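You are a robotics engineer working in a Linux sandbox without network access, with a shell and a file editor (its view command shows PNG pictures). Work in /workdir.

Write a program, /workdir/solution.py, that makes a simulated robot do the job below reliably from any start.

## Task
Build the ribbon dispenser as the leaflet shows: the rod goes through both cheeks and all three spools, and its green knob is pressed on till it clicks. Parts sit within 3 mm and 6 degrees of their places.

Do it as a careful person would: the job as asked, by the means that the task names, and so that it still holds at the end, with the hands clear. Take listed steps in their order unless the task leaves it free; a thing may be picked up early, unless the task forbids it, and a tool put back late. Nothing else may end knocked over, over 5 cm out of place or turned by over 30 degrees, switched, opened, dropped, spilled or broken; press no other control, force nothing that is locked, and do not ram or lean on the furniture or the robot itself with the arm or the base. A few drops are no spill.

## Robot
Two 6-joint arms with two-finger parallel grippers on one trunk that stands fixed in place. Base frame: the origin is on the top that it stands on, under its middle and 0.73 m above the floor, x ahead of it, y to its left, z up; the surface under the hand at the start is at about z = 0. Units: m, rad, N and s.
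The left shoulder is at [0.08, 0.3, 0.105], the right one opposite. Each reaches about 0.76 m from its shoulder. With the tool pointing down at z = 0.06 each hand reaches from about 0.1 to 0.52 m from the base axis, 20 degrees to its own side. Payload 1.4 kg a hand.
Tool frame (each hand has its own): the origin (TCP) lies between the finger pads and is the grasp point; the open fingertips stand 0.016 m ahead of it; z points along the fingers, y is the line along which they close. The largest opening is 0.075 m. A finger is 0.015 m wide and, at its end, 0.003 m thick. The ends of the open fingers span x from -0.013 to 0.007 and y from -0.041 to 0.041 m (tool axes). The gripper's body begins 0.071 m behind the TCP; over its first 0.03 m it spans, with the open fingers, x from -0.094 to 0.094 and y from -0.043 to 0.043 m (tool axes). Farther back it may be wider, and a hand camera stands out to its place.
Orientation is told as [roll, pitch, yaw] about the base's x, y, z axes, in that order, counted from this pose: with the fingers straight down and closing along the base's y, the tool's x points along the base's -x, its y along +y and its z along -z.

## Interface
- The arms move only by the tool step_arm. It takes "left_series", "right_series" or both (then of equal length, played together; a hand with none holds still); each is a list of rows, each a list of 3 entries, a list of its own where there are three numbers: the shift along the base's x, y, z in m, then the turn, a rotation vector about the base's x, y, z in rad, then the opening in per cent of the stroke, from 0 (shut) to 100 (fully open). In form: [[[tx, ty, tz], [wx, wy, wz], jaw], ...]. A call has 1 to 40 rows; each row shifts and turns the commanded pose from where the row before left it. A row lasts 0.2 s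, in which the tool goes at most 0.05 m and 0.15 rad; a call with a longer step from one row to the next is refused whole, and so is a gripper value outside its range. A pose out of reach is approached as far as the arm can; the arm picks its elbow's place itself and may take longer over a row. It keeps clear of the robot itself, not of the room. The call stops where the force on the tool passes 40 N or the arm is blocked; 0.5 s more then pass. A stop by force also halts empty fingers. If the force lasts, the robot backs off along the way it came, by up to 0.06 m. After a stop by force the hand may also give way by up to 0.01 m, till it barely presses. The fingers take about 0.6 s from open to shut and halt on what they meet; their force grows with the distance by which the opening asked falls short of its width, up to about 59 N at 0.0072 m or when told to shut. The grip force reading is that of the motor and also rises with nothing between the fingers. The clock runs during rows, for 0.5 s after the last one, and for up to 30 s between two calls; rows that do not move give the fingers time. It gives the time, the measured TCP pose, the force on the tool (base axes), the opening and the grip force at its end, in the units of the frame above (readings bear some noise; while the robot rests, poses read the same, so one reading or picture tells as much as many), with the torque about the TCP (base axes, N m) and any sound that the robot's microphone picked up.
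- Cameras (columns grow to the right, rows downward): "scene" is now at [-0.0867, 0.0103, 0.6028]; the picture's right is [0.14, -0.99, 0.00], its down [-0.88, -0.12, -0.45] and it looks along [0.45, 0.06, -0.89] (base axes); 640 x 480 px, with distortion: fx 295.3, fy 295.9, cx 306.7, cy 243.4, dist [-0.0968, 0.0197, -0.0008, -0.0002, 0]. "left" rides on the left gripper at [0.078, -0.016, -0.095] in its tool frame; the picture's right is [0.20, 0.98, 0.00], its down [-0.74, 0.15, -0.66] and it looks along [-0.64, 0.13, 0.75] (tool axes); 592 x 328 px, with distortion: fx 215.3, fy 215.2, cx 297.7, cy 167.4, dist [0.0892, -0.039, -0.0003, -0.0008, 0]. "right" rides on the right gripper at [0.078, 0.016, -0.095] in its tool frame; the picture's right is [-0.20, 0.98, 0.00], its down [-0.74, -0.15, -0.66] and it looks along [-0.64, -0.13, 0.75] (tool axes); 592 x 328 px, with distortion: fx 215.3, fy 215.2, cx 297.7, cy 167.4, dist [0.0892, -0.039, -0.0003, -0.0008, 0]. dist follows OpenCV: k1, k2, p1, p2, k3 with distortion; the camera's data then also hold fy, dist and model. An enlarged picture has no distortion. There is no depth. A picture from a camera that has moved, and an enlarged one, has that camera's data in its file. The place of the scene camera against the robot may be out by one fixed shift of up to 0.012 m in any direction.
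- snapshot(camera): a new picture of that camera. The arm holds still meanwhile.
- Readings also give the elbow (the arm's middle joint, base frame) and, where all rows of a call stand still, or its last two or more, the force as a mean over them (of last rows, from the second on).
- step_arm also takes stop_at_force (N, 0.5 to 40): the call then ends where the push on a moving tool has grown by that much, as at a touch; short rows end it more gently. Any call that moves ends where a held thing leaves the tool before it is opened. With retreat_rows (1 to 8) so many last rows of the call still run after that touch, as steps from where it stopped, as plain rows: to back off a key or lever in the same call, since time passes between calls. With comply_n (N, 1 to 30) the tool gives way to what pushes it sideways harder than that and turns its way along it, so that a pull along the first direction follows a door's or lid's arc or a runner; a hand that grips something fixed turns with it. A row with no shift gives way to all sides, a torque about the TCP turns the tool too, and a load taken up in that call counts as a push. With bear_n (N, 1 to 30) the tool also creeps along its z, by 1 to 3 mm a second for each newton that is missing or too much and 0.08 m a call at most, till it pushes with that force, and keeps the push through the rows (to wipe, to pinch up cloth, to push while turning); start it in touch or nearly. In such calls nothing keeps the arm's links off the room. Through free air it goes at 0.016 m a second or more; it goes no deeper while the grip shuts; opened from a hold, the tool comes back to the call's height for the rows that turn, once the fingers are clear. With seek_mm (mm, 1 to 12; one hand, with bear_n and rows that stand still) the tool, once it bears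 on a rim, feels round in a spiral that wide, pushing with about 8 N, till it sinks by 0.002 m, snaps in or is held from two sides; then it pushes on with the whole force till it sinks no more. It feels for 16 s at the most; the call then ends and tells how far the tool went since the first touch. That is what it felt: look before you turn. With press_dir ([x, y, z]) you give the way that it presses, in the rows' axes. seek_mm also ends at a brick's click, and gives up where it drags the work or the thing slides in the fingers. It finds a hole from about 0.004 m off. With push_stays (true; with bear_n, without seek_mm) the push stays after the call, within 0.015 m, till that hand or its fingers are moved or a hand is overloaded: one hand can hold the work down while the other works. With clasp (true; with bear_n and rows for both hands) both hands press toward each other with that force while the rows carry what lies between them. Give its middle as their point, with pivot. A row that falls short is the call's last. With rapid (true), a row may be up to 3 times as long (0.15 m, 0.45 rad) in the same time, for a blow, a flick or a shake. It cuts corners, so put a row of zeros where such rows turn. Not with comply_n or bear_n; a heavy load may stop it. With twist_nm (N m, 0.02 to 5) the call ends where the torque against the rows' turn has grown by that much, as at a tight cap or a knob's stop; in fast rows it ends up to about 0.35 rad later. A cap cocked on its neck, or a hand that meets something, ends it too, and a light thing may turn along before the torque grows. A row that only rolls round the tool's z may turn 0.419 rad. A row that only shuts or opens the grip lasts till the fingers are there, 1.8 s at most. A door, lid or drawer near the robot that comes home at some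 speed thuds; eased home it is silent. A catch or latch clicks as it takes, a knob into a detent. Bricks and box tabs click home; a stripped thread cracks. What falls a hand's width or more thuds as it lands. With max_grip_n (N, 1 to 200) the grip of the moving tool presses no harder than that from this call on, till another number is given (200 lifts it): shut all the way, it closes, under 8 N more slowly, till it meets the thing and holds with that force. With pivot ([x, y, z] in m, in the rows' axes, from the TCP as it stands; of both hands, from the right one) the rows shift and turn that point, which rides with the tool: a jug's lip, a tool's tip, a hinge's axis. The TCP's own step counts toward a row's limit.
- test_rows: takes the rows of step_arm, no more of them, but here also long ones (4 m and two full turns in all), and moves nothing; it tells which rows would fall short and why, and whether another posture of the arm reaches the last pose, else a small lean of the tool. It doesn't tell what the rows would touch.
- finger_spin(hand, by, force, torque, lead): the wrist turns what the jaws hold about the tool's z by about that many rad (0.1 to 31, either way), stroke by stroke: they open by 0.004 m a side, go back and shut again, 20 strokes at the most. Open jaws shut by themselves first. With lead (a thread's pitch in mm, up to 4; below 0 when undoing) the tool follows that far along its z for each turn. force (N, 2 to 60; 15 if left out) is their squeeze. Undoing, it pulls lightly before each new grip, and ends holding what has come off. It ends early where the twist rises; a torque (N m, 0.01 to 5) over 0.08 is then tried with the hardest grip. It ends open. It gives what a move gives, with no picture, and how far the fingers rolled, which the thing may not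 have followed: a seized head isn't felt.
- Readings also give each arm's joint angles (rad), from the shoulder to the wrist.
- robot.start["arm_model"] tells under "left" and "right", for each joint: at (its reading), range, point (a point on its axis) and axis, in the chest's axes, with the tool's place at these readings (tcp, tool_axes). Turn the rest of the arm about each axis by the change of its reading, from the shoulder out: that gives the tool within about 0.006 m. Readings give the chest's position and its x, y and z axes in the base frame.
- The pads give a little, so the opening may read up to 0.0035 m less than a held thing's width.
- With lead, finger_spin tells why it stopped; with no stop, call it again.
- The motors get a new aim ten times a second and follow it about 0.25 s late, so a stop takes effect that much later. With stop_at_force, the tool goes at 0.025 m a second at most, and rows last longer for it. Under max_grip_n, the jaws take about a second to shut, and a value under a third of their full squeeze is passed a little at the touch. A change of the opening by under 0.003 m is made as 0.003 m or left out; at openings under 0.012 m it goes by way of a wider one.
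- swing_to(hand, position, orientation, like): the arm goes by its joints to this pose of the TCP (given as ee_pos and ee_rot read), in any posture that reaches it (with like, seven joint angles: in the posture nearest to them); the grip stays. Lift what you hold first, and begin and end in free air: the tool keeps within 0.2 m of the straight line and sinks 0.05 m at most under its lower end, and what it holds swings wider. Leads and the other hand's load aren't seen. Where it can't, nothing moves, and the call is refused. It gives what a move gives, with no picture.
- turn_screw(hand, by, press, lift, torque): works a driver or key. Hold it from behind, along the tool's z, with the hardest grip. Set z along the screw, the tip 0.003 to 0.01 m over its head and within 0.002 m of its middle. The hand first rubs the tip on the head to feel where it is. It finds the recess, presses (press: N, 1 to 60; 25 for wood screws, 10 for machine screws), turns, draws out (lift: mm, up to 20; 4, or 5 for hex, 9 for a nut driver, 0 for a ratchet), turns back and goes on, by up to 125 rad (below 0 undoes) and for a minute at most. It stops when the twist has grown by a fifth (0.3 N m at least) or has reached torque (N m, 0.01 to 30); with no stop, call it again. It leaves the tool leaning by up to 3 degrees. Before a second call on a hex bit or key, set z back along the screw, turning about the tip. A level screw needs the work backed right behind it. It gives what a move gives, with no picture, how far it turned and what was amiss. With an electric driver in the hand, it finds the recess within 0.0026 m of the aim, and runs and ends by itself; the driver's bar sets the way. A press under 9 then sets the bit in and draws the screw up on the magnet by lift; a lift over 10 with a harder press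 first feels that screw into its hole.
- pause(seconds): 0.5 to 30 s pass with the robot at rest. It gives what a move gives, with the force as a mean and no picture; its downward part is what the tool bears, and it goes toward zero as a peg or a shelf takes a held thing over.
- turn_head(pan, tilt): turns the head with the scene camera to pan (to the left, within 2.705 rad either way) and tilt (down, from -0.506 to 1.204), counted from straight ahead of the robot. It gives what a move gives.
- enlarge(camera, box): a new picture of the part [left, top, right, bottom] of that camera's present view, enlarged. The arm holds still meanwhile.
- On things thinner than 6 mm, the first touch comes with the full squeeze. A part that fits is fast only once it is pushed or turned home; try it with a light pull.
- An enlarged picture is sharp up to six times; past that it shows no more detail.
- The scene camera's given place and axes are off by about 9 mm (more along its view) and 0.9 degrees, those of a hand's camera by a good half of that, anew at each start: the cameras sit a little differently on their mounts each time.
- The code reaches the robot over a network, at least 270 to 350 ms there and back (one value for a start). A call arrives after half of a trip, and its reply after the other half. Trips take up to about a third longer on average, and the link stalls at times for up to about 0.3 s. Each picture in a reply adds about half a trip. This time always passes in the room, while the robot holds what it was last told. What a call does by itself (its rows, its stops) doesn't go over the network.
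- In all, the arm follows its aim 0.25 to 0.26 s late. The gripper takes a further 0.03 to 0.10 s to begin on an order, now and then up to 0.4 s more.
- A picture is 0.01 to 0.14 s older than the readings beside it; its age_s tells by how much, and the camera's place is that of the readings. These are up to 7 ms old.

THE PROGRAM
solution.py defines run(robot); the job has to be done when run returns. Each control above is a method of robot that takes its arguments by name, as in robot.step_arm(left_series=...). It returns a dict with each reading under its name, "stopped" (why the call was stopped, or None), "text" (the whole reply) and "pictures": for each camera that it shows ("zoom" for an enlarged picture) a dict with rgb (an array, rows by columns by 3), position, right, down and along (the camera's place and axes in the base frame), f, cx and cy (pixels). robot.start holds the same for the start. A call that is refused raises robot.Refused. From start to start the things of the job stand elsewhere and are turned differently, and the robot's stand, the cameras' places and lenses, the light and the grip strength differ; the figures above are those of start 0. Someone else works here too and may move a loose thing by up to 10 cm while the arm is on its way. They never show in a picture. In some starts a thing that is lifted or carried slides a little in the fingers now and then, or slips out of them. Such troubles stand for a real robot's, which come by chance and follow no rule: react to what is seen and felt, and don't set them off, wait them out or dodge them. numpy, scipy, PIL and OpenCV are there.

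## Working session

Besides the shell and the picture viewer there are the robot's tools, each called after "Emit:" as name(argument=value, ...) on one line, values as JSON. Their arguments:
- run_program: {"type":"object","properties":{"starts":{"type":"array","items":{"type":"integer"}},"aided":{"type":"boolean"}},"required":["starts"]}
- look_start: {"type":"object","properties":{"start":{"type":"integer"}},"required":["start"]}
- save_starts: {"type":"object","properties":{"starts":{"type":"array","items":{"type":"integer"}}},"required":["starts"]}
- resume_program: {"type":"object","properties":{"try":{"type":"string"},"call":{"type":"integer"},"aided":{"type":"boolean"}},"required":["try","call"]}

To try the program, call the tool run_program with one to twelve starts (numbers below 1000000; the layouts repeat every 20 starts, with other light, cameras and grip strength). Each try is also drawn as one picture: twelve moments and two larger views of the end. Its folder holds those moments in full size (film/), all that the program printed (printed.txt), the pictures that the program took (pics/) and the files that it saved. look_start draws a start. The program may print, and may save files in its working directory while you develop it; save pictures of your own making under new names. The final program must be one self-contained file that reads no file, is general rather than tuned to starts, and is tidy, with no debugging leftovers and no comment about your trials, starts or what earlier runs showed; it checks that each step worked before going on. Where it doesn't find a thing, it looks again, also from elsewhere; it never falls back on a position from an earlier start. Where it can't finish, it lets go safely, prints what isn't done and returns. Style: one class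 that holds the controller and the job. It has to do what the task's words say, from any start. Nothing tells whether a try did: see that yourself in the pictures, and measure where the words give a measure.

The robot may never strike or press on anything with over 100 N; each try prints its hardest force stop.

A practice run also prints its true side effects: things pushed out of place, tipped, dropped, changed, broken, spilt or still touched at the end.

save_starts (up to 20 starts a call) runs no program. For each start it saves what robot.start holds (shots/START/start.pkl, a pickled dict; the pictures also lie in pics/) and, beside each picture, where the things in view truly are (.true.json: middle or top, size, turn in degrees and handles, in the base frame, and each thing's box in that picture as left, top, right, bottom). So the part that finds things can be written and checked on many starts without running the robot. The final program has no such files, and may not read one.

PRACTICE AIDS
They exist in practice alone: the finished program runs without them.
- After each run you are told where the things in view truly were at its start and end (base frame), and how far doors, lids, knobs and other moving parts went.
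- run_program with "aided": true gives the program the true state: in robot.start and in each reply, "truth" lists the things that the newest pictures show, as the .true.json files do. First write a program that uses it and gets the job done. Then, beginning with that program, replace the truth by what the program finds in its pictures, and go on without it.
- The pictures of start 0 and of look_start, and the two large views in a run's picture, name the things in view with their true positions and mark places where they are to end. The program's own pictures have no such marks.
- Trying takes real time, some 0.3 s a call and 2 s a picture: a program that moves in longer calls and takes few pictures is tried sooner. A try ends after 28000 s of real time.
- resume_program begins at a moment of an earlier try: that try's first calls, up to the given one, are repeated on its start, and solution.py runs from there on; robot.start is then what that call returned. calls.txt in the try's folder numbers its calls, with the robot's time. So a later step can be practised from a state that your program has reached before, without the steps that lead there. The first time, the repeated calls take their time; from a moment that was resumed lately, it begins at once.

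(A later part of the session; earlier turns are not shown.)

```bash
cd /workdir && cat src/c_vision.py
```

```text
# ---------------------------------------------------------------- pictures

COLOURS = ["other", "wood", "white", "grey", "black", "red", "yellow", "blue", "green", "table"]


def ramp(value, none, full):
    return np.clip((value - none) / (full - none), 0, 1)


def log_colour(rgb):
    """Log brightness, redness and blueness."""
    level = np.log(rgb.astype(np.float32) + 8)
    return np.stack([level[..., 1], level[..., 0] - level[..., 1], level[..., 2] - level[..., 1]], -1)


def table_colour(rgb, before=None):
    """The green table's colour in this picture; all other colours are judged against it."""
    tone = log_colour(cv2.resize(rgb, None, fx=0.25, fy=0.25, interpolation=cv2.INTER_AREA)).reshape(-1, 3)
    if before is None:
        table = (tone[:, 1] < -0.05) & (tone[:, 2] < -0.03) & (tone[:, 0] > 4.2)
    else:
        table = (np.abs(tone[:, 1:] - before[1:]).max(1) < 0.09) & (tone[:, 0] > 4.0)
    if table.mean() < 0.06:
        return np.array([5.1, -0.17, -0.2]) if before is None else before
    return np.median(tone[table], 0)


def likeness(tone, rgb):
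    """How well each pixel fits each of COLOURS, from 0 to 1. The glossy green knob looks dark under a hand."""
    light, red, blue = tone[..., 0], tone[..., 1], tone[..., 2]
    glare = ramp(rgb[..., 0], 246, 252)
    grey = ramp(red, -0.08, 0.02) * ramp(red, 0.45, 0.33) * ramp(blue, -0.15, -0.03) * ramp(blue, 0.5, 0.35)
    black = grey * ramp(light, -0.35, -0.65)
    wood = ramp(red, 0.06, 0.2) * ramp(red, 1.1, 0.85) * np.maximum(ramp(blue, 0.12, 0.0), ramp(light, 0.1, 0.3))
    green = ramp(red + 0.6 * np.clip(blue, -0.4, 0), -0.1, -0.25) * ramp(blue, 0.25, 0.1)
    return np.stack([
        1 - 0.8 * np.maximum(black, 0.7 * wood),
        np.maximum(wood, glare),
        ramp(red, 0.0, 0.08) * ramp(red, 0.6, 0.4) * ramp(blue, -0.2, -0.08) * ramp(light, -1.1, -0.7),
        grey * ramp(light, 0.1, -0.1) * ramp(light, -1.2, -0.9),
        black,
        ramp(red, 0.55, 0.8) * ramp(blue, -0.3, -0.1),
        ramp(red, 0.0, 0.12) * ramp(red, 0.8, 0.6) * ramp(blue, -0.2, -0.45),
        ramp(blue, 0.22, 0.42) * ramp(red, 0.35, 0.2),
        np.maximum(green, 0.4 * ramp(light, -0.35, -0.65) * ramp(red, 0.45, 0.33)),
        ramp(np.abs(red), 0.16, 0.08) * ramp(np.abs(blue), 0.22, 0.12) * ramp(light, -1.2, -0.8)], -1)


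def camera_pose(picture):
    axes = np.array([picture["right"], picture["down"], picture["along"]]).T
    return frame(picture["position"], Rotation.from_matrix(axes).as_matrix())


def lens_matrix(picture):
    return np.array([[picture["f"], 0, picture["cx"]], [0, picture.get("fy", picture["f"]), picture["cy"]], [0, 0, 1]])


def make_view(picture, camera):
    """A picture without lens distortion, ready for measuring; camera is the body that took it."""
    rgb, lens = np.ascontiguousarray(picture["rgb"]), lens_matrix(picture)
    if picture.get("dist") is not None:
        rgb = cv2.undistort(rgb, lens, np.array(picture["dist"], float))
    return SimpleNamespace(rgb=rgb, smooth=cv2.GaussianBlur(rgb.astype(np.float32), (0, 0), 0.6), layers={},
                           table=table_colour(rgb, camera.table), camera=camera, size=np.array(rgb.shape[1::-1]),
                           focal=np.diag(lens)[:2].copy(), centre=lens[:2, 2])


def layer(view, blur):
    """Tone (3 channels) and colour likeness of the smoothed picture."""
    if blur not in view.layers:
        smooth = cv2.GaussianBlur(view.rgb.astype(np.float32), (0, 0), blur)
        tone = (log_colour(smooth) - view.table).astype(np.float32)
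        view.layers[blur] = tone, likeness(tone, smooth).astype(np.float32)
    return view.layers[blur]


def project(view, points):
    local = apply(inverse(where(view.camera)), points)
    return local[..., :2] / np.maximum(local[..., 2:], 1e-3) * view.focal + view.centre


def rays(view, pixels):
    flat = (np.asarray(pixels, float) - view.centre) / view.focal
    return unit(np.concatenate([flat, np.ones(flat.shape[:-1] + (1,))], -1)) @ where(view.camera)[:3, :3].T


def zoom_box(camera, points, margin):
    """The part of a camera's picture that holds these points with a margin round them."""
    size = np.array(camera.picture["rgb"].shape[1::-1])
    local = apply(inverse(where(camera)), points)
    local = np.vstack([local + margin * np.array([a, a, 0]) for a in (1, -1)])
    flat = np.clip(local[:, :2] / np.maximum(local[:, 2:], 0.02), -1.4, 1.4)
    pixels = cv2.projectPoints(np.c_[flat, np.ones(len(flat))], np.zeros(3), np.zeros(3), lens_matrix(camera.picture),
                               np.array(camera.picture["dist"], float))[0].reshape(-1, 2).clip(0, size)
    half = size * np.clip((np.ptp(pixels, axis=0) / size).max(), 1 / 6, 1) / 2
    middle = np.clip((pixels.min(0) + pixels.max(0)) / 2, half, size - half)
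    return np.rint(np.r_[middle - half, middle + half]).astype(int).tolist()


# ---------------------------------------------------------------- fitting shapes to pictures
# A body (part, hand or camera) rides on a parent or stands in the world. Its slack says how far it may be from
# where it is expected, along and about its own axes.

def slack(shift, turn):
    return np.r_[np.broadcast_to(shift, 3) * MM, np.broadcast_to(turn, 3) * DEG] + 1e-7


def attach(thing, parent, pose, play):
    thing.parent, thing.slack = parent, play
    thing.local = thing.expected = pose if parent is None else inverse(where(parent)) @ pose
    return thing


def body(name, shape, parent, pose, play):
    return attach(SimpleNamespace(name=name, shape=shape, seen=0.0, count=0), parent, pose, play)


def where(thing):
    return np.eye(4) if thing is None else where(thing.parent) @ thing.local


def lineage(thing):
    return [] if thing is None else [thing] + lineage(thing.parent)


def rides_on(thing, carrier):
    return any(link is carrier for link in lineage(thing))


def remember(things):
    return [(thing, dict(vars(thing))) for thing in things]


def restore(memory):
    for thing, state in memory:
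        vars(thing).update(state)


def corners(thing):
    return apply(where(thing), np.vstack([part.corners for part in thing.shape.solids]))


def cast(eye, directions, scene, inset=0.0):
    """Distance to the first solid along each ray, that solid's colour, and how far its face there looks up."""
    distance, upward = np.full(len(directions), np.inf), np.ones(len(directions))
    colour = np.zeros(len(directions), int)
    for thing in scene:
        pose, solids = where(thing), thing.shape.solids
        origin, local = apply(inverse(pose), eye), directions @ pose[:3, :3]
        middles = np.array([part.middle for part in solids]) - origin
        passes = (middles @ local.T) ** 2 > ((middles ** 2).sum(1) - [part.radius ** 2 for part in solids])[:, None]
        for k in np.flatnonzero(passes.any(1)):
            near, planes = np.flatnonzero(passes[k]), solids[k].planes
            rate = local[near] @ planes[:, :3].T + 1e-12
            reach = -(planes[:, :3] @ origin + planes[:, 3] + inset) / rate
            face = np.where(rate < 0, reach, -np.inf).argmax(1)
            enter = reach[np.arange(len(near)), face]
            hit = (enter < np.where(rate >= 0, reach, np.inf).min(1)) & (enter > 0) & (enter < distance[near])
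            distance[near[hit]] = enter[hit]
            colour[near[hit]] = COLOURS.index(solids[k].colour)
            upward[near[hit]] = planes[face[hit], :3] @ pose[2, :3]
    return distance, colour, upward


def visible_edges(view, things, scene, margin, most=600, least=1.0):
    """The edge points of things that show in a view, with the colours and shades due on their two sides."""
    camera, found = where(view.camera), []
    eye = camera[:3, 3]
    for owner, thing in enumerate(things):
        pose, edges = where(thing), thing.shape.edges
        sight = edges[:, :3] - apply(inverse(pose), eye)
        edges = edges[(sight * edges[:, 6:9]).sum(1) * (sight * edges[:, 9:]).sum(1) <= 0]
        points = apply(pose, edges[:, :3])
        pixels = project(view, points)
        along = project(view, apply(pose, edges[:, :3] + MM * edges[:, 3:6])) - pixels
        depth = (points - eye) @ camera[:3, 2]
        keep = ((pixels > 3) & (pixels < view.size - 4)).all(1) & (depth > 0.02)
        keep = np.flatnonzero(keep & (np.linalg.norm(along, axis=1) * depth > 0.25 * MM * view.focal[0]))
        keep = keep[np.linspace(0, len(keep) - 1, min(most, len(keep))).astype(int)]
        found.append((points[keep], pixels[keep], unit(along[keep])[:, ::-1] * [1, -1], np.full(len(keep), owner)))
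    found = [np.concatenate(column) for column in zip(*found)]
    clear = cast(eye, unit(found[0] - eye), scene, 0.12 * MM)[0] > np.linalg.norm(found[0] - eye, axis=1)
    points, pixels, normal, owner = (column[clear] for column in found)
    across = normal * margin * (least + (1 - least) * (0.618 * np.arange(len(points)) % 1))[:, None]
    beside = rays(view, np.vstack([pixels - across, pixels + across]))
    _, sides, upward = (values.reshape(2, -1) for values in cast(eye, beside, scene))
    shows = (sides != COLOURS.index("black")).any(0)
    return SimpleNamespace(points=points[shows], pixels=pixels[shows], normal=normal[shows], owner=owner[shows],
                           across=across[shows], sides=sides.T[shows], shading=(upward[1] - upward[0])[shows])


def weighted(edges):
    """Lets edges of a rare direction count for more."""
    edges.weight = ((edges.normal @ edges.normal.T) ** 16).sum(1) ** -0.6
    return edges


def contrast(step):
    return np.sqrt(step[..., 0] ** 2 + 6 * step[..., 1] ** 2 + 3 * step[..., 2] ** 2)


def edge_score(view, pixels, edges, blur):
    """How well the colours and shades on both sides of the edges agree with the picture, for rows of places."""
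    tone, like = layer(view, blur)
    lights, colours, inside = [], 0.0, True
    for sign, own, other in ((-1, *edges.sides.T), (1, *edges.sides.T[::-1])):
        spot = np.rint(pixels + sign * edges.across).astype(np.int32)
        inside = inside & ((spot >= 0) & (spot < view.size)).all(-1)
        index = (spot[..., 1] * view.size[0] + spot[..., 0]) * inside
        lights.append(np.take(tone, 3 * index))
        colours = colours + (np.take(like, index * len(COLOURS) + own) - np.take(like, index * len(COLOURS) + other))
    step = np.clip((lights[1] - lights[0]) / 0.3, -1, 1)
    shades = 0.5 * step * np.clip(edges.shading / 0.3, -1, 1) + 0.3 * np.abs(step)
    score = np.where(edges.sides[:, 0] == edges.sides[:, 1], shades, colours) * inside
    return score @ edges.weight / (edges.weight.sum() + 4)


def search(views, things, scene, mover, spread, gaps=(12, 7, 4), seed=0):
    """Moves one body, with all that rides on it, to where the things' edges fit the views best."""
    random, start, pose = np.random.default_rng(seed), mover.local, where(mover)
    riding, size = rides_on(views[0].camera, mover), 40 + 35 * int((spread > 1e-4).sum())
    twists = random.normal(size=(size, 6)) * spread * np.linspace(0, 1.5, size)[:, None] ** 0.5
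    for gap in gaps:
        before, after = (pose, where(mover)) if riding else (where(mover), pose)
        outlines = [weighted(visible_edges(view, things, scene, gap, 130 + 500 // len(things), 0.25)) for view in views]
        score, trial = np.full(size, -np.inf), twists
        for _ in range(8):
            shifts, turns = trial[:, None, :3], rot(trial[:, 3:])
            new = -0.002 * np.square(trial / spread).sum(1)
            for view, edges in zip(views, outlines):
                points = apply(inverse(before), edges.points)
                moved = (points - shifts) @ turns if riding else points @ turns.transpose(0, 2, 1) + shifts
                new += edge_score(view, project(view, apply(after, moved)), edges, 1 + gap / 16)
            twists, score = np.where((new > score)[:, None], trial, twists), np.maximum(new, score)
            leaders = twists[np.argsort(-score)[random.integers(size // 6, size=size)]]
            trial = twists + random.uniform(0.2, 0.9, (size, 1)) * (leaders - twists) + \
                random.uniform(0.05, 0.7, (size, 1)) * (random.permutation(twists) - random.permutation(twists))
        best = twists[score.argmax()]
        mover.local = start @ frame(best[:3], rot(best[3:]))


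def sample(image, spots):
    spots = spots.astype(np.float32)
    return cv2.remap(image, spots[..., 0], spots[..., 1], cv2.INTER_LINEAR, borderMode=cv2.BORDER_REPLICATE)


def find_edges(view, edges, reach):
    """Looks across each edge point for the real edge: its offset in pixels and how clear it is."""
    if not len(edges.points):
        return np.zeros((2, 0))
    steps = np.arange(-reach - 3, reach + 3.1, 0.5)
    line = edges.pixels[:, None] + steps[:, None] * edges.normal[:, None]
    along = edges.normal[:, None, ::-1] * [1, -1]
    rgb = sum(sample(view.smooth, line + shift * along) for shift in (-3, -1.5, 0, 1.5, 3)) / 5
    tone = log_colour(rgb) - view.table
    like, rows = likeness(tone, rgb), np.arange(len(rgb))
    fit = like[rows, :-12, edges.sides[:, 0]] * like[rows, 12:, edges.sides[:, 1]]
    level = (rgb[:, 2:-10] + rgb[:, 10:-2]) / 2 + 8
    slope = (rgb[:, 8:-4] - rgb[:, 4:-8]) / level
    slope = np.stack([slope[..., 1], slope[..., 0] - slope[..., 1], slope[..., 2] - slope[..., 1]], -1)
    same = (edges.sides[:, 0] == edges.sides[:, 1])[:, None]
    strength = contrast(slope)
    clear = fit * ramp(strength, np.where(same, 0.025, 0.06), np.where(same, 0.14, 0.35))
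    middle = strength[:, 1:-1]
    peak = (middle >= strength[:, :-2]) & (middle > strength[:, 2:])
    offsets = steps[7:-7]
    merit = peak * clear[:, 1:-1] * middle ** 0.5 * np.exp(-0.5 * (offsets / (0.6 * reach)) ** 2)
    k = merit.argmax(1)
    low, top, high = strength[rows, k], strength[rows, k + 1], strength[rows, k + 2]
    fraction = np.clip((high - low) / np.maximum(2 * (2 * top - low - high), 1e-6), -0.5, 0.5)
    return offsets[k] + 0.5 * fraction, (peak * clear[:, 1:-1])[rows, k]


def refine(views, things, scene, reaches=(6, 4, 2.5), free=None):
    """Fits the free bodies (else the things, cameras and their carriers) to the views; notes how much was seen."""
    free = free or [link for end in things + [view.camera for view in views] for link in lineage(end)]
    bodies = {b.name: b for b in free}
    slot = {name: slice(6 * i, 6 * i + 6) for i, name in enumerate(bodies)}
    spread = np.concatenate([b.slack for b in bodies.values()])
    for reach in reaches:
        measures = []
        for index, view in enumerate(views):
            eye, axes = where(view.camera)[:3, 3], where(view.camera)[:3, :3]
            edges = visible_edges(view, things, scene, 3)
            local = (edges.points - eye) @ axes
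            pull = edges.normal * view.focal / local[:, 2:]
            pull = np.c_[pull, -(pull * local[:, :2]).sum(1) / local[:, 2]] @ axes.T
            row = np.zeros((len(local), len(spread)))
            for name, b in bodies.items():
                sign = np.array([float(rides_on(thing, b)) - rides_on(view.camera, b) for thing in things])
                own = sign[edges.owner, None] * pull @ where(b)[:3, :3]
                row[:, slot[name]] = np.c_[own, np.cross(apply(inverse(where(b)), edges.points), own)]
            measures.append((row * spread, *find_edges(view, edges, reach), edges.owner, np.full(len(row), index)))
        rows, offsets, weights, owners, sources = (np.concatenate(column) for column in zip(*measures))
        drift = np.concatenate([twist_to(frame(), inverse(b.expected) @ b.local) for b in bodies.values()]) / spread
        step = np.zeros(len(spread))
        for scale in np.linspace(reach / 2, max(0.7, reach / 5), 6):
            weight = 0.3 * weights / (1 + ((offsets - rows @ step) / scale) ** 2) ** 2
            firmness = rows.T @ (rows * weight[:, None]) + np.eye(len(spread))
            step = np.linalg.solve(firmness, rows.T @ (weight * offsets) - drift)
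        for name, b in bodies.items():
            twist = (step * spread)[slot[name]]
            b.local = b.local @ frame(twist[:3], rot(twist[3:]))
    found = ramp(weights, 0.05, 0.4) * (np.abs(offsets - rows @ step) < 1.3)
    for owner, thing in enumerate(things):
        parts = [found[(owners == owner) & (sources == index)] for index in range(len(views))]
        thing.count = found[owners == owner].sum()
        thing.seen = thing.count / max((owners == owner).sum(), 10)
        thing.seen_by = {view.camera.name: (part.sum(), len(part)) for view, part in zip(views, parts)}


def is_amiss(*things):
    """Whether the last fit found too little of what should have shown of these things."""
    found, due = np.sum([counts for thing in things for counts in thing.seen_by.values()], 0)
    return found < 0.35 * due - 8


def lock_on(views, things, scene, mover, spreads):
    """Fits one body to the views from where it is, and after searches till two fits agree; keeps the best fit."""
    free = [mover] + [thing for thing in things if thing.parent is not None and thing is not mover]
    start, fits = remember([mover, *things]), []
    for seed, spread in enumerate([None, *spreads]):
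        restore(start)
        if spread is not None:
            search(views, things, scene, mover, spread, seed=seed)
        refine(views, things, scene, free=free)
        stray = np.abs(twist_to(frame(), inverse(mover.expected) @ mover.local) / mover.slack)[mover.slack > MM].max(initial=0)
        merit = sum(thing.count for thing in things) / (1 + 0.3 * ramp(stray, 1.5, 3.5))
        fits.append((merit, max(thing.seen for thing in things), remember([mover, *things])))
        fits.sort(key=lambda fit: -fit[0])
        if seed and fits[0][1] > 0.7 and (seed > 1 or fits[1][0] > 0.95 * fits[0][0]):
            break
    note("   lock", mover.name, [int(fit[0]) for fit in fits])
    restore(fits[0][2])
```

```bash
cd /workdir && cat src/d_find.py src/e_arms.py
```

```text
# ---------------------------------------------------------------- finding things on the table

CELL = 4 * MM
MAP_LOW, MAP_HIGH = np.array([-0.08, -0.6]), np.array([0.6, 0.56])


def table_cells(height):
    """A grid of points over the table, with rows along x and columns along y."""
    xs, ys = (np.arange(low, high, CELL) for low, high in zip(MAP_LOW, MAP_HIGH))
    return grid(xs, ys, [height]).reshape(len(xs), len(ys), 3)


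def table_map(view, image, height):
    """An image of the view resampled onto the table's grid."""
    pixels = project(view, table_cells(height)).astype(np.float32)
    return cv2.remap(np.ascontiguousarray(image), pixels[..., 0], pixels[..., 1], cv2.INTER_LINEAR)


def table_room(view):
    """For each cell of the table's grid, how far it is from anything that is not bare table."""
    bare = table_map(view, layer(view, 0.7)[1][..., COLOURS.index("table")], 0.0) > 0.3
    return cv2.distanceTransform(cv2.medianBlur(bare.astype(np.uint8), 3), cv2.DIST_L2, 5) * CELL


def peaks(heat, least, apart, count):
    """The cells of a map's peaks, the highest first."""
    heat = heat.copy()
    for _ in range(count):
        cell = np.unravel_index(heat.argmax(), heat.shape)
        if heat[cell] > least:
            yield cell
        cv2.circle(heat, (int(cell[1]), int(cell[0])), apart, 0, -1)


def board_guesses(view, name):
    """Likely poses of a wooden board: rectangles of its size that are not table, with table round them."""
    tone, like = layer(view, 0.7)
    wood, table = like[..., COLOURS.index("wood")], like[..., COLOURS.index("table")]
    if name == "base":
        wood = wood * (0.6 + 0.4 * ramp(tone[..., 1], 0.33, 0.45))
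    on_it = {"rod rest": ["green"], "rack": []}.get(name, list(SPOOLS))
    filled = np.max([wood] + [like[..., COLOURS.index(colour)] for colour in on_it], 0)
    filled, table = (table_map(view, image, 0.012) for image in (filled, table))
    half = np.array(BOARDS[name]) * MM
    offsets = np.stack(np.meshgrid(*[np.arange(-33, 34) * CELL] * 2, indexing="ij"), -1)
    yaws = np.arange(0, 180, 7.5) * DEG
    scores = []
    for yaw in yaws:
        beyond = (np.abs(offsets @ rot(Z * yaw)[:2, :2]) - half).max(-1)
        inner, rim = (mask / mask.sum() for mask in (beyond < 0, (beyond > 0.005) & (beyond < 0.02)))
        scores.append(cv2.filter2D(filled, -1, inner) ** 2 * cv2.filter2D(table, -1, rim))
    best, which = np.max(scores, 0), np.argmax(scores, 0)
    return [frame([*(MAP_LOW + CELL * np.array(cell)), 0], rot(Z * yaws[which[cell]])) for cell in peaks(best, 0.08, 12, 5)]


def part_guesses(view, before, name, last, scene):
    """Likely places of a loose part: where its colour has newly turned up, the nearer to its last place the better."""
    colour, size = {"rod": ("black", 24), "knob": ("green", 24)}.get(name, ("wood" if name in CHEEKS else name, 54))
    tone, like = layer(view, 0.7)
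    fresh, cells, eye = like[..., COLOURS.index(colour)], table_cells(0.02), where(view.camera)[:3, 3]
    if before.camera is view.camera:
        fresh = fresh * ramp(contrast(tone - layer(before, 0.7)[0]), 0.1, 0.3)
    if before.camera is view.camera or colour != "wood":
        scene = [thing for thing in scene if thing.name not in BOARDS]
    covered = cast(eye, unit(cells - eye).reshape(-1, 3), scene)[0] < 2
    fresh = table_map(view, fresh, 0.02) * ~covered.reshape(cells.shape[:2])
    heat = cv2.GaussianBlur(fresh, (0, 0), size * MM / 3 / CELL) / (1 + np.square((cells - last)[..., :2] / 0.15).sum(-1))
    return [cells[cell] for cell in peaks(heat, 0.02, 9, 6)]


def resting_turns(name):
    """The ways in which a loose part can lie."""
    if name in CHEEKS:
        ways = [(Y * 90, 360, 15), (X * 102, 360, 15), (X * 0, 180, 15)]
    elif name in SPOOLS:
        ways = [(Y * 0, 180, 15), (Y * 30, 360, 30), (Y * 60, 360, 45), (Y * 90, 1, 1)]
    elif name == "knob":
        ways = [(Y * 0, 360, 20), (Y * 90, 1, 1), (Y * -90, 1, 1)]
    else:
        ways = [(Y * -2.6, 360, 2)]
    return [rot(Z * yaw * DEG) @ rot(lean * DEG) for lean, most, step in ways for yaw in range(0, most, step)]


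def ground(thing, eye, scene, pitches=(0,)):
    """Slides and pitches a thing along the lines of sight to where it rests lowest on the table or on other things."""
    sight, others, rests = thing.local[:3, 3] - eye, [other for other in scene if other is not thing], []
    for pitch in pitches:
        pose = nudge(thing.local, np.r_[0, 0, 0, unit(np.cross(sight, thing.local[:3, 0])) * pitch * DEG])
        points = apply(pose, thing.shape.edges[::3, :3])
        for rise in np.arange(0, 60, 1.5) * MM - points[:, 2].min():
            shift = sight * rise / sight[2]
            overlap = max(-clearance(points + shift, others), 0)
            rests.append((points[:, 2].mean() + rise + 1.5 * overlap ** 2 / MM, nudge(pose, np.r_[shift, 0, 0, 0])))
            if overlap < MM:
                break
    thing.local = thing.expected = min(rests, key=lambda rest: rest[0])[1]


def fit_quality(view, thing, scene):
    """How surely a fitted part is there; not at all if it only covers another part of its shape."""
    eye = where(view.camera)[:3, 3]
    twins = [other for other in scene if other is not thing and {other.name, thing.name} == set(CHEEKS)]
    sights = [unit(apply(where(part), [0 * Z, -0.03 * Z]) - eye) for part in (thing, *twins)]
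    return thing.seen * thing.count / (thing.count + 15) * all(np.abs(sights[0] - sight).max() > 0.01 for sight in sights[1:])


def fit_loose(view, thing, scene, spot):
    """Tries a loose part round a spot in all ways in which it can lie; gives the best fit's quality and pose."""
    camera, starts, fits, long = where(view.camera), [], [], thing.name == "rod"
    scale = view.focal[0] / apply(inverse(camera), spot)[2]
    shifts = grid(*[np.linspace(-1, 1, 33) * (24, 12)[long] * MM] * 2)
    for backdrop in ("other", "wood"):
        matches = []
        for turn in resting_turns(thing.name):
            attach(thing, None, frame(spot, turn), TUMBLED)
            edges = weighted(visible_edges(view, [thing], [thing], 3 * MM * scale, 200, 0.4))
            edges.sides[edges.sides == 0] = COLOURS.index(backdrop)
            scores = edge_score(view, edges.pixels + scale * shifts[:, None], edges, 1.5)
            matches.append((scores.max(), frame(spot + camera[:3, :2] @ shifts[scores.argmax()], turn)))
        for _ in range(10):
            starts.append(max(matches, key=lambda match: match[0])[1])
            matches = [match for match in matches if np.linalg.norm(twist_to(match[1], starts[-1])[3:]) > 7 * DEG]
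    for seed, start in enumerate(starts + [None] * 8):
        thing.local = start if start is not None else sorted(fits, key=lambda fit: -fit[0])[2 * (seed % 2)][1]
        ground(thing, camera[:3, 3], scene, np.arange(-16, 17, 2) if long and start is None else (0,))
        search([view], [thing], scene, thing, TUMBLED / (1, 3)[long], (7, 5, 3) if long else (12, 7, 4), seed)
        for _ in range(2):
            ground(thing, camera[:3, 3], scene, np.arange(-6, 7, 2) if long else (0,))
            refine([view], [thing], scene, free=[thing])
        fits.append((fit_quality(view, thing, scene), thing.local))
    note("   loose", thing.name, np.array([fit[0] for fit in fits]))
    quality, thing.local = max(fits, key=lambda fit: fit[0])
    ground(thing, camera[:3, 3], scene, np.arange(-10, 11) if long else (0,))
    return quality, thing.local


# ---------------------------------------------------------------- arms

HANDS = ("left", "right")
CAMERAS = ("scene", *HANDS)
JOINTS = [0, 1, 3, 4, 5, 6]
STROKE = 0.075
STIFFNESS = np.array([80, 80, 80, 10, 10, 10])     # of the joints, N m / rad


def other_hand(hand):
    return HANDS[hand == "left"]


def tool_axes(yaw, tilt):
    """Fingers down, then leant away from the hand's camera by tilt, then turned about the vertical (degrees)."""
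    return rot(Z * yaw * DEG) @ rot(-Y * tilt * DEG) @ DOWN


def arm_model(model, chest):
    return SimpleNamespace(rest=np.array(model["at"])[JOINTS], limits=np.array(model["range"])[JOINTS],
                           points=np.array(model["point"])[JOINTS] + chest, axes=unit(np.array(model["axis"])[JOINTS]),
                           tool=frame(np.array(model["tcp"]) + chest, rot(rotvec(np.array(model["tool_axes"]).T))))


def forward(arm, angles):
    """Tool poses, Jacobians and joint places for rows of joint angles."""
    moved = np.tile(np.eye(4), (len(angles), 1, 1))
    points, axes = [], []
    for point, axis, turn in zip(arm.points, arm.axes, (angles - arm.rest).T):
        points.append(moved[:, :3, :3] @ point + moved[:, :3, 3])
        axes.append(moved[:, :3, :3] @ axis)
        joint = np.tile(np.eye(4), (len(angles), 1, 1))
        joint[:, :3, :3] = rot(turn[:, None] * axis)
        joint[:, :3, 3] = point - joint[:, :3, :3] @ point
        moved = moved @ joint
    tool, points, axes = moved @ arm.tool, np.stack(points, 1), np.stack(axes, 1)
    return tool, np.concatenate([np.cross(axes, tool[:, None, :3, 3] - points), axes], 2).transpose(0, 2, 1), points


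def solve_arm(arm, poses):
    """Joint angles for tool poses, and how far each set stays inside its limits (below 0: out of reach)."""
    poses = np.reshape(poses, (-1, 4, 4))
    wrists = poses[:, :3, :3] @ apply(inverse(arm.tool), arm.points[4]) + poses[:, :3, 3]
    bearing = heading((wrists - arm.points[0]).T) - heading(arm.points[4] - arm.points[0])
    angles = np.tile(arm.rest, (len(poses), 1))
    angles[:, 0] += bearing * np.sign(arm.axes[0, 2])
    left_over = forward(arm, angles)[0][:, :3, :3].transpose(0, 2, 1) @ poses[:, :3, :3]
    roll = np.arctan2(left_over[:, 1, 0] - left_over[:, 0, 1], left_over[:, 0, 0] + left_over[:, 1, 1])
    angles[:, 5] += roll * np.sign(arm.axes[5] @ arm.tool[:3, 2])
    for _ in range(16):
        tool, jacobian, _ = forward(arm, angles)
        miss = np.c_[poses[:, :3, 3] - tool[:, :3, 3], rotvec(poses[:, :3, :3] @ tool[:, :3, :3].transpose(0, 2, 1))]
        if np.abs(miss).max() < 1e-5:
            break
        across = jacobian.transpose(0, 2, 1)
        step = np.linalg.solve(across @ jacobian + 1e-5 * np.eye(6), across @ miss[..., None])[..., 0]
        angles += step * np.minimum(1, 0.4 / (np.abs(step).max(1, keepdims=True) + 1e-9))
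    angles[:, 5] = wrap(angles[:, 5])
    margin = np.minimum(angles - arm.limits[:, 0], arm.limits[:, 1] - angles).min(1)
    margin = np.min([margin, angles[:, 2] - 0.3, angles[:, 1] + 0.78], 0)
    return angles, np.where(np.abs(miss).max(1) < 1e-3, margin, -1.0)


def arm_shape(arm, angles):
    """Shoulder, upper arm and forearm in the world's frame."""
    points = forward(arm, angles[None])[2][0] / MM
    points = [points[0] * [1, 1, 0], *points[1:5]]
    ball = 34 * np.vstack([np.eye(3), -np.eye(3)]) @ rot(Z * (heading(points[3] - points[0]) + np.pi / 4)).T
    return union(*[solid(np.vstack([a + ball, b + ball]), "other", False) for a, b in zip(points, points[1:])])


def clearance(points, scene):
    """How near any of these points comes to the table or to a thing."""
    nearest = points[:, 2].min()
    for thing in scene:
        local = apply(inverse(where(thing)), points)
        for part in thing.shape.solids:
            near = local[np.linalg.norm(local - part.middle, axis=1) < part.radius + max(nearest, 0)]
            if len(near):
                nearest = min(nearest, (near @ part.planes[:, :3].T + part.planes[:, 3]).max(1).min())
    return nearest
```

```bash
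cd /workdir && cat src/f_plan.py
```

```text
# ---------------------------------------------------------------- where parts wait and where they go

ON_TABLE = slack((3, 3, 0.2), (0.1, 0.1, 2))
SHIFTED = slack((10, 10, 0), (0, 0, 5))
IN_SLOT = slack(0.4, (0.7, 2, 0.7))
IN_BAY = slack(0.5, (0, 1, 1))
IN_TROUGH = slack((5, 1, 1), (0, 2, 2))
IN_HOLES = slack((3, 0.5, 0.5), (0, 0.3, 0.3))
ROD_GUIDED = slack((0.15, 0.5, 0.5), (0, 0.7, 0.2))
LOOSE = slack(4, 3)
TUMBLED = slack(3, 10)
UNSIGHTED = slack(8, 3)
MOST_SAG = slack((5, 5, 12), 1.5)
WAITING = {"cheek 1": ("rack", (26, 0, 15 + HOLE), IN_SLOT), "cheek 2": ("rack", (-26, 0, 15 + HOLE), IN_SLOT),
           "red": ("spool rest", (56, 0, 36), IN_TROUGH), "yellow": ("spool rest", (-60, 0, 36), IN_TROUGH),
           "blue": ("spool rest", (-4, 0, 36), IN_TROUGH), "rod": ("rod rest", (79.5, 26, 22.5), IN_TROUGH),
           "knob": ("rod rest", (-70, -24, 22), IN_TROUGH)}
PLACES = {"cheek 1": -SLOT, "cheek 2": SLOT, **{colour: bay * MM for colour, (_, bay) in SPOOLS.items()},
          "rod": 0.081, "knob": -0.083}
SEATED = {name: IN_SLOT if name in CHEEKS else IN_BAY if name in SPOOLS else IN_HOLES for name in PLACES}
ATTEMPTS = 14
WORK_SPOT, WORK_YAW = np.array([0.22, 0.02]), -90 * DEG
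HOVER = 0.035
HOLES = ((75, 63), (54, 42), (23, 11), (-14, -26), (-57, -69))     # the rod's tip before and behind each (mm)
PECKS = ((0, 0), (0, 0), (0, -1.3), (0, 1.3), (-1.3, 0), (1.3, 0), (0, -2.8), (0, 2.8), (-2.8, 0), (2.8, 0))


def raised(pose, height):
    return nudge(pose, [0, 0, height, 0, 0, 0])


def grips(name):
    """Ways to hold a part: the tool's pose in the part's frame. The final ones serve to fit the part.

    The first family of each part suits it as it waits in its holder, the others as it may lie after a fall."""
    def family(yaws, tilts, spot, pad, width, final, cost=0.0, play=0.7):
        return [SimpleNamespace(pose=frame((spot - tool_axes(yaw, tilt) @ pad) * MM, tool_axes(yaw, tilt)), cost=cost,
                                width=width * MM, final=final, play=play, tilt=35 * (final and name in ("rod", "knob")))
                for yaw in yaws for tilt in tilts]
    faces, sides = (90, -90), (0, 180)
    if name == "base":
        return family(sides, (0, 15), (0, 0, PLATE + 3), (3, 0, 16), 54, True)
    if name in CHEEKS:
        return family((90,), (-20, -10, 0, 10, 20, 30), (0, 0, 12), (-3, 0, 3), 8, True) + \
            family((90,), (-55, -35, 45, 60), (0, 0, 10), (-3, 0, 3), 8, True, 1) + \
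            family((90,), (-102, 102), (0, 0, -10), (-3, 0, 10), 8, False) + \
            family((0,), (-48, -25, 25, 52), (0, 0, -8), (2.4, 0, 16.5), 53, True, 4, 4) + \
            family((0,), (-110, -90, -70, 70, 90, 110), (0, 0, -8), (2.4, 0, 14.4), 53, False, 0, 4)
    if name in SPOOLS:
        return family((90,), (0,), (0, 0, 15), (-2, 0, 0), SPOOLS[name][0], True) + \
            family((0,), (-48, -25, 0), (0, 0, 0), (2, 0, 11), 53, True, 2, 3) + \
            family((0,), (25, 52), (0, 0, 0), (-3, 0, 8), 53, True, 2, 3) + \
            family((0,), (70, 90, 110), (0, 0, 0), (0, 0, 10), 53, False, 0, 3)
    if name == "rod":
        return family((180,), (35,), (2, 0, 0), (1, 0, 8), 24, True) + \
            [grip for x in (30, 55, 80) for grip in family(sides, (-20, 0, 20, 35), (-x, 0, 0), (1, 0, 12), 10, False, x / 40)]
    return family((0,), (35,), (-1, 0, 0), (2, 0, 10), 24, True) + \
        family(faces, (0,), (0, 0, 0), (0, 0, 10), 22, False) + \
        family(sides, (-43, -15, 0, 20, 47), (0, 0, 0), (0, 0, 10), 24, False)


def equivalents(name, pose):
    """The poses in which a part looks the same."""
    if name in CHEEKS:
        return [pose, pose @ frame(axes=rot(Z * np.pi))]
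    if name == "base":
        return [pose]
    turns = [pose @ frame(axes=rot(X * turn)) for turn in np.arange(0, 360, 10) * DEG]
    return turns + [turn @ frame(axes=rot(Z * np.pi)) for turn in turns] * (name in SPOOLS)


def holder_places(name):
    """Poses on the holders into which a part can be lowered."""
    holder, place, _ = WAITING[name]
    places = [(holder, place, 0)] * (name not in CHEEKS)
    if name == "knob":
        places += [("rack", (x, 0, 26.2), yaw) for x in (-26, 26) for yaw in (90, -90)]
    return [(holder, frame(np.array(place) * MM, rot(Z * yaw * DEG))) for holder, place, yaw in places]


def table_places(name, points):
    """Poses on the table from which a part with these points may suit a hand, the handiest first."""
    if name == "rod":
        handy, ways = (0.3, -0.2), [(Y * -2.6, yaw) for yaw in (-105, -135, -80)]
    elif name == "knob":
        handy, ways = (0.33, 0.05), [(Y * 0, yaw) for yaw in (-70, -40, -100)]
    elif name in SPOOLS:
        handy, ways = (0.28, 0), [(Y * 90, 0), (Y * 0, 45), (Y * 0, -45)]
    else:
        handy, ways = (0.28, 0), [(Y * 90, 125), (Y * 90, -125), (Y * 90, 180), (X * 102, -45), (X * 102, -135)]
    turns = [rot(Z * yaw * DEG) @ rot(lean * DEG) for lean, yaw in ways]
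    spots = grid(np.arange(0.12, 0.45, 0.03), np.arange(-0.4, 0.3, 0.03))
    spots = spots[np.argsort(np.linalg.norm((spots - handy) * [1, 0.6], axis=1))]
    return [frame((*spot, -(points @ turn[2]).min()), turn) for spot in spots for turn in turns]


def hand_points(gap, camera):
    """Points spread through a hand, for testing what it would touch."""
    return np.vstack([(part.corners[:, None] * share + part.corners * (1 - share))[np.triu_indices(len(part.corners))]
                      for part in hand_shape(gap, camera).solids for share in (0.3, 0.7)])


def board_gaps(spots, yaws, obstacles):
    """For the base at each spot and yaw, its distance to each obstacle (middle, yaw, half size, height)."""
    gaps = []
    for middle, yaw, half, _ in obstacles:
        offset, turn = spots - middle, yaws - yaw
        mixing = np.abs([np.cos(turn), np.sin(turn)])
        apart = [np.abs(offset[..., 0] * np.cos(along + k * np.pi / 2) + offset[..., 1] * np.sin(along + k * np.pi / 2))
                 - own[k] - other[0] * mixing[k] - other[1] * mixing[1 - k]
                 for along, own, other in ((yaws, np.array(BOARDS["base"]) * MM, half),
                                           (yaw, half, np.array(BOARDS["base"]) * MM)) for k in (0, 1)]
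        gaps.append(np.max(np.broadcast_arrays(*apart), 0))
    return np.stack(gaps, -1)


def work_place(obstacles):
    """Where the base is free and lies across between the arms, with the knob's end on the left: x, y and yaw."""
    places = grid(np.arange(0.13, 0.33, 0.005), np.arange(-0.08, 0.12, 0.005), WORK_YAW + np.arange(-20, 21, 5) * DEG)
    room = board_gaps(places[:, :2], places[:, 2], obstacles).min(-1)
    cost = np.linalg.norm((places[:, :2] - WORK_SPOT) * [1, 1.5], axis=1) + 0.15 * np.abs(places[:, 2] - WORK_YAW)
    return places[np.argmin(cost + 4 * np.maximum(0, 0.02 - room))]


def base_way(start, end, obstacles):
    """Places from start to end that keep the base off the obstacles, or else over the lowest; and their heights."""
    vias = grid(np.arange(0.1, 0.34, 0.02), np.arange(-0.16, 0.17, 0.02), [0, 0.15, 0.5], [0, 0.15, 0.5])
    turn = end[2] - start[2]
    stops = [np.broadcast_to(start, (len(vias), 3)), np.c_[vias[:, :2], start[2] + turn * vias[:, 2]],
             np.c_[vias[:, :2], end[2] - turn * vias[:, 3]], np.broadcast_to(end, (len(vias), 3))]
    ways = np.concatenate([np.linspace(a, b, 13, axis=1)[:, 1:] for a, b in zip(stops, stops[1:])], 1)
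    gaps = board_gaps(ways[..., :2], ways[..., 2], obstacles)
    tops = np.array([obstacle[3] for obstacle in obstacles])
    length = np.linalg.norm(vias[:, :2] - start[:2], axis=1) + np.linalg.norm(vias[:, :2] - end[:2], axis=1)
    best = np.argmin((ramp(gaps, 0.025, -0.01) ** 2 * tops).sum((1, 2)) + 0.1 * length)
    return ways[best], ((gaps[best] < 0.008) * tops).max(-1)
```

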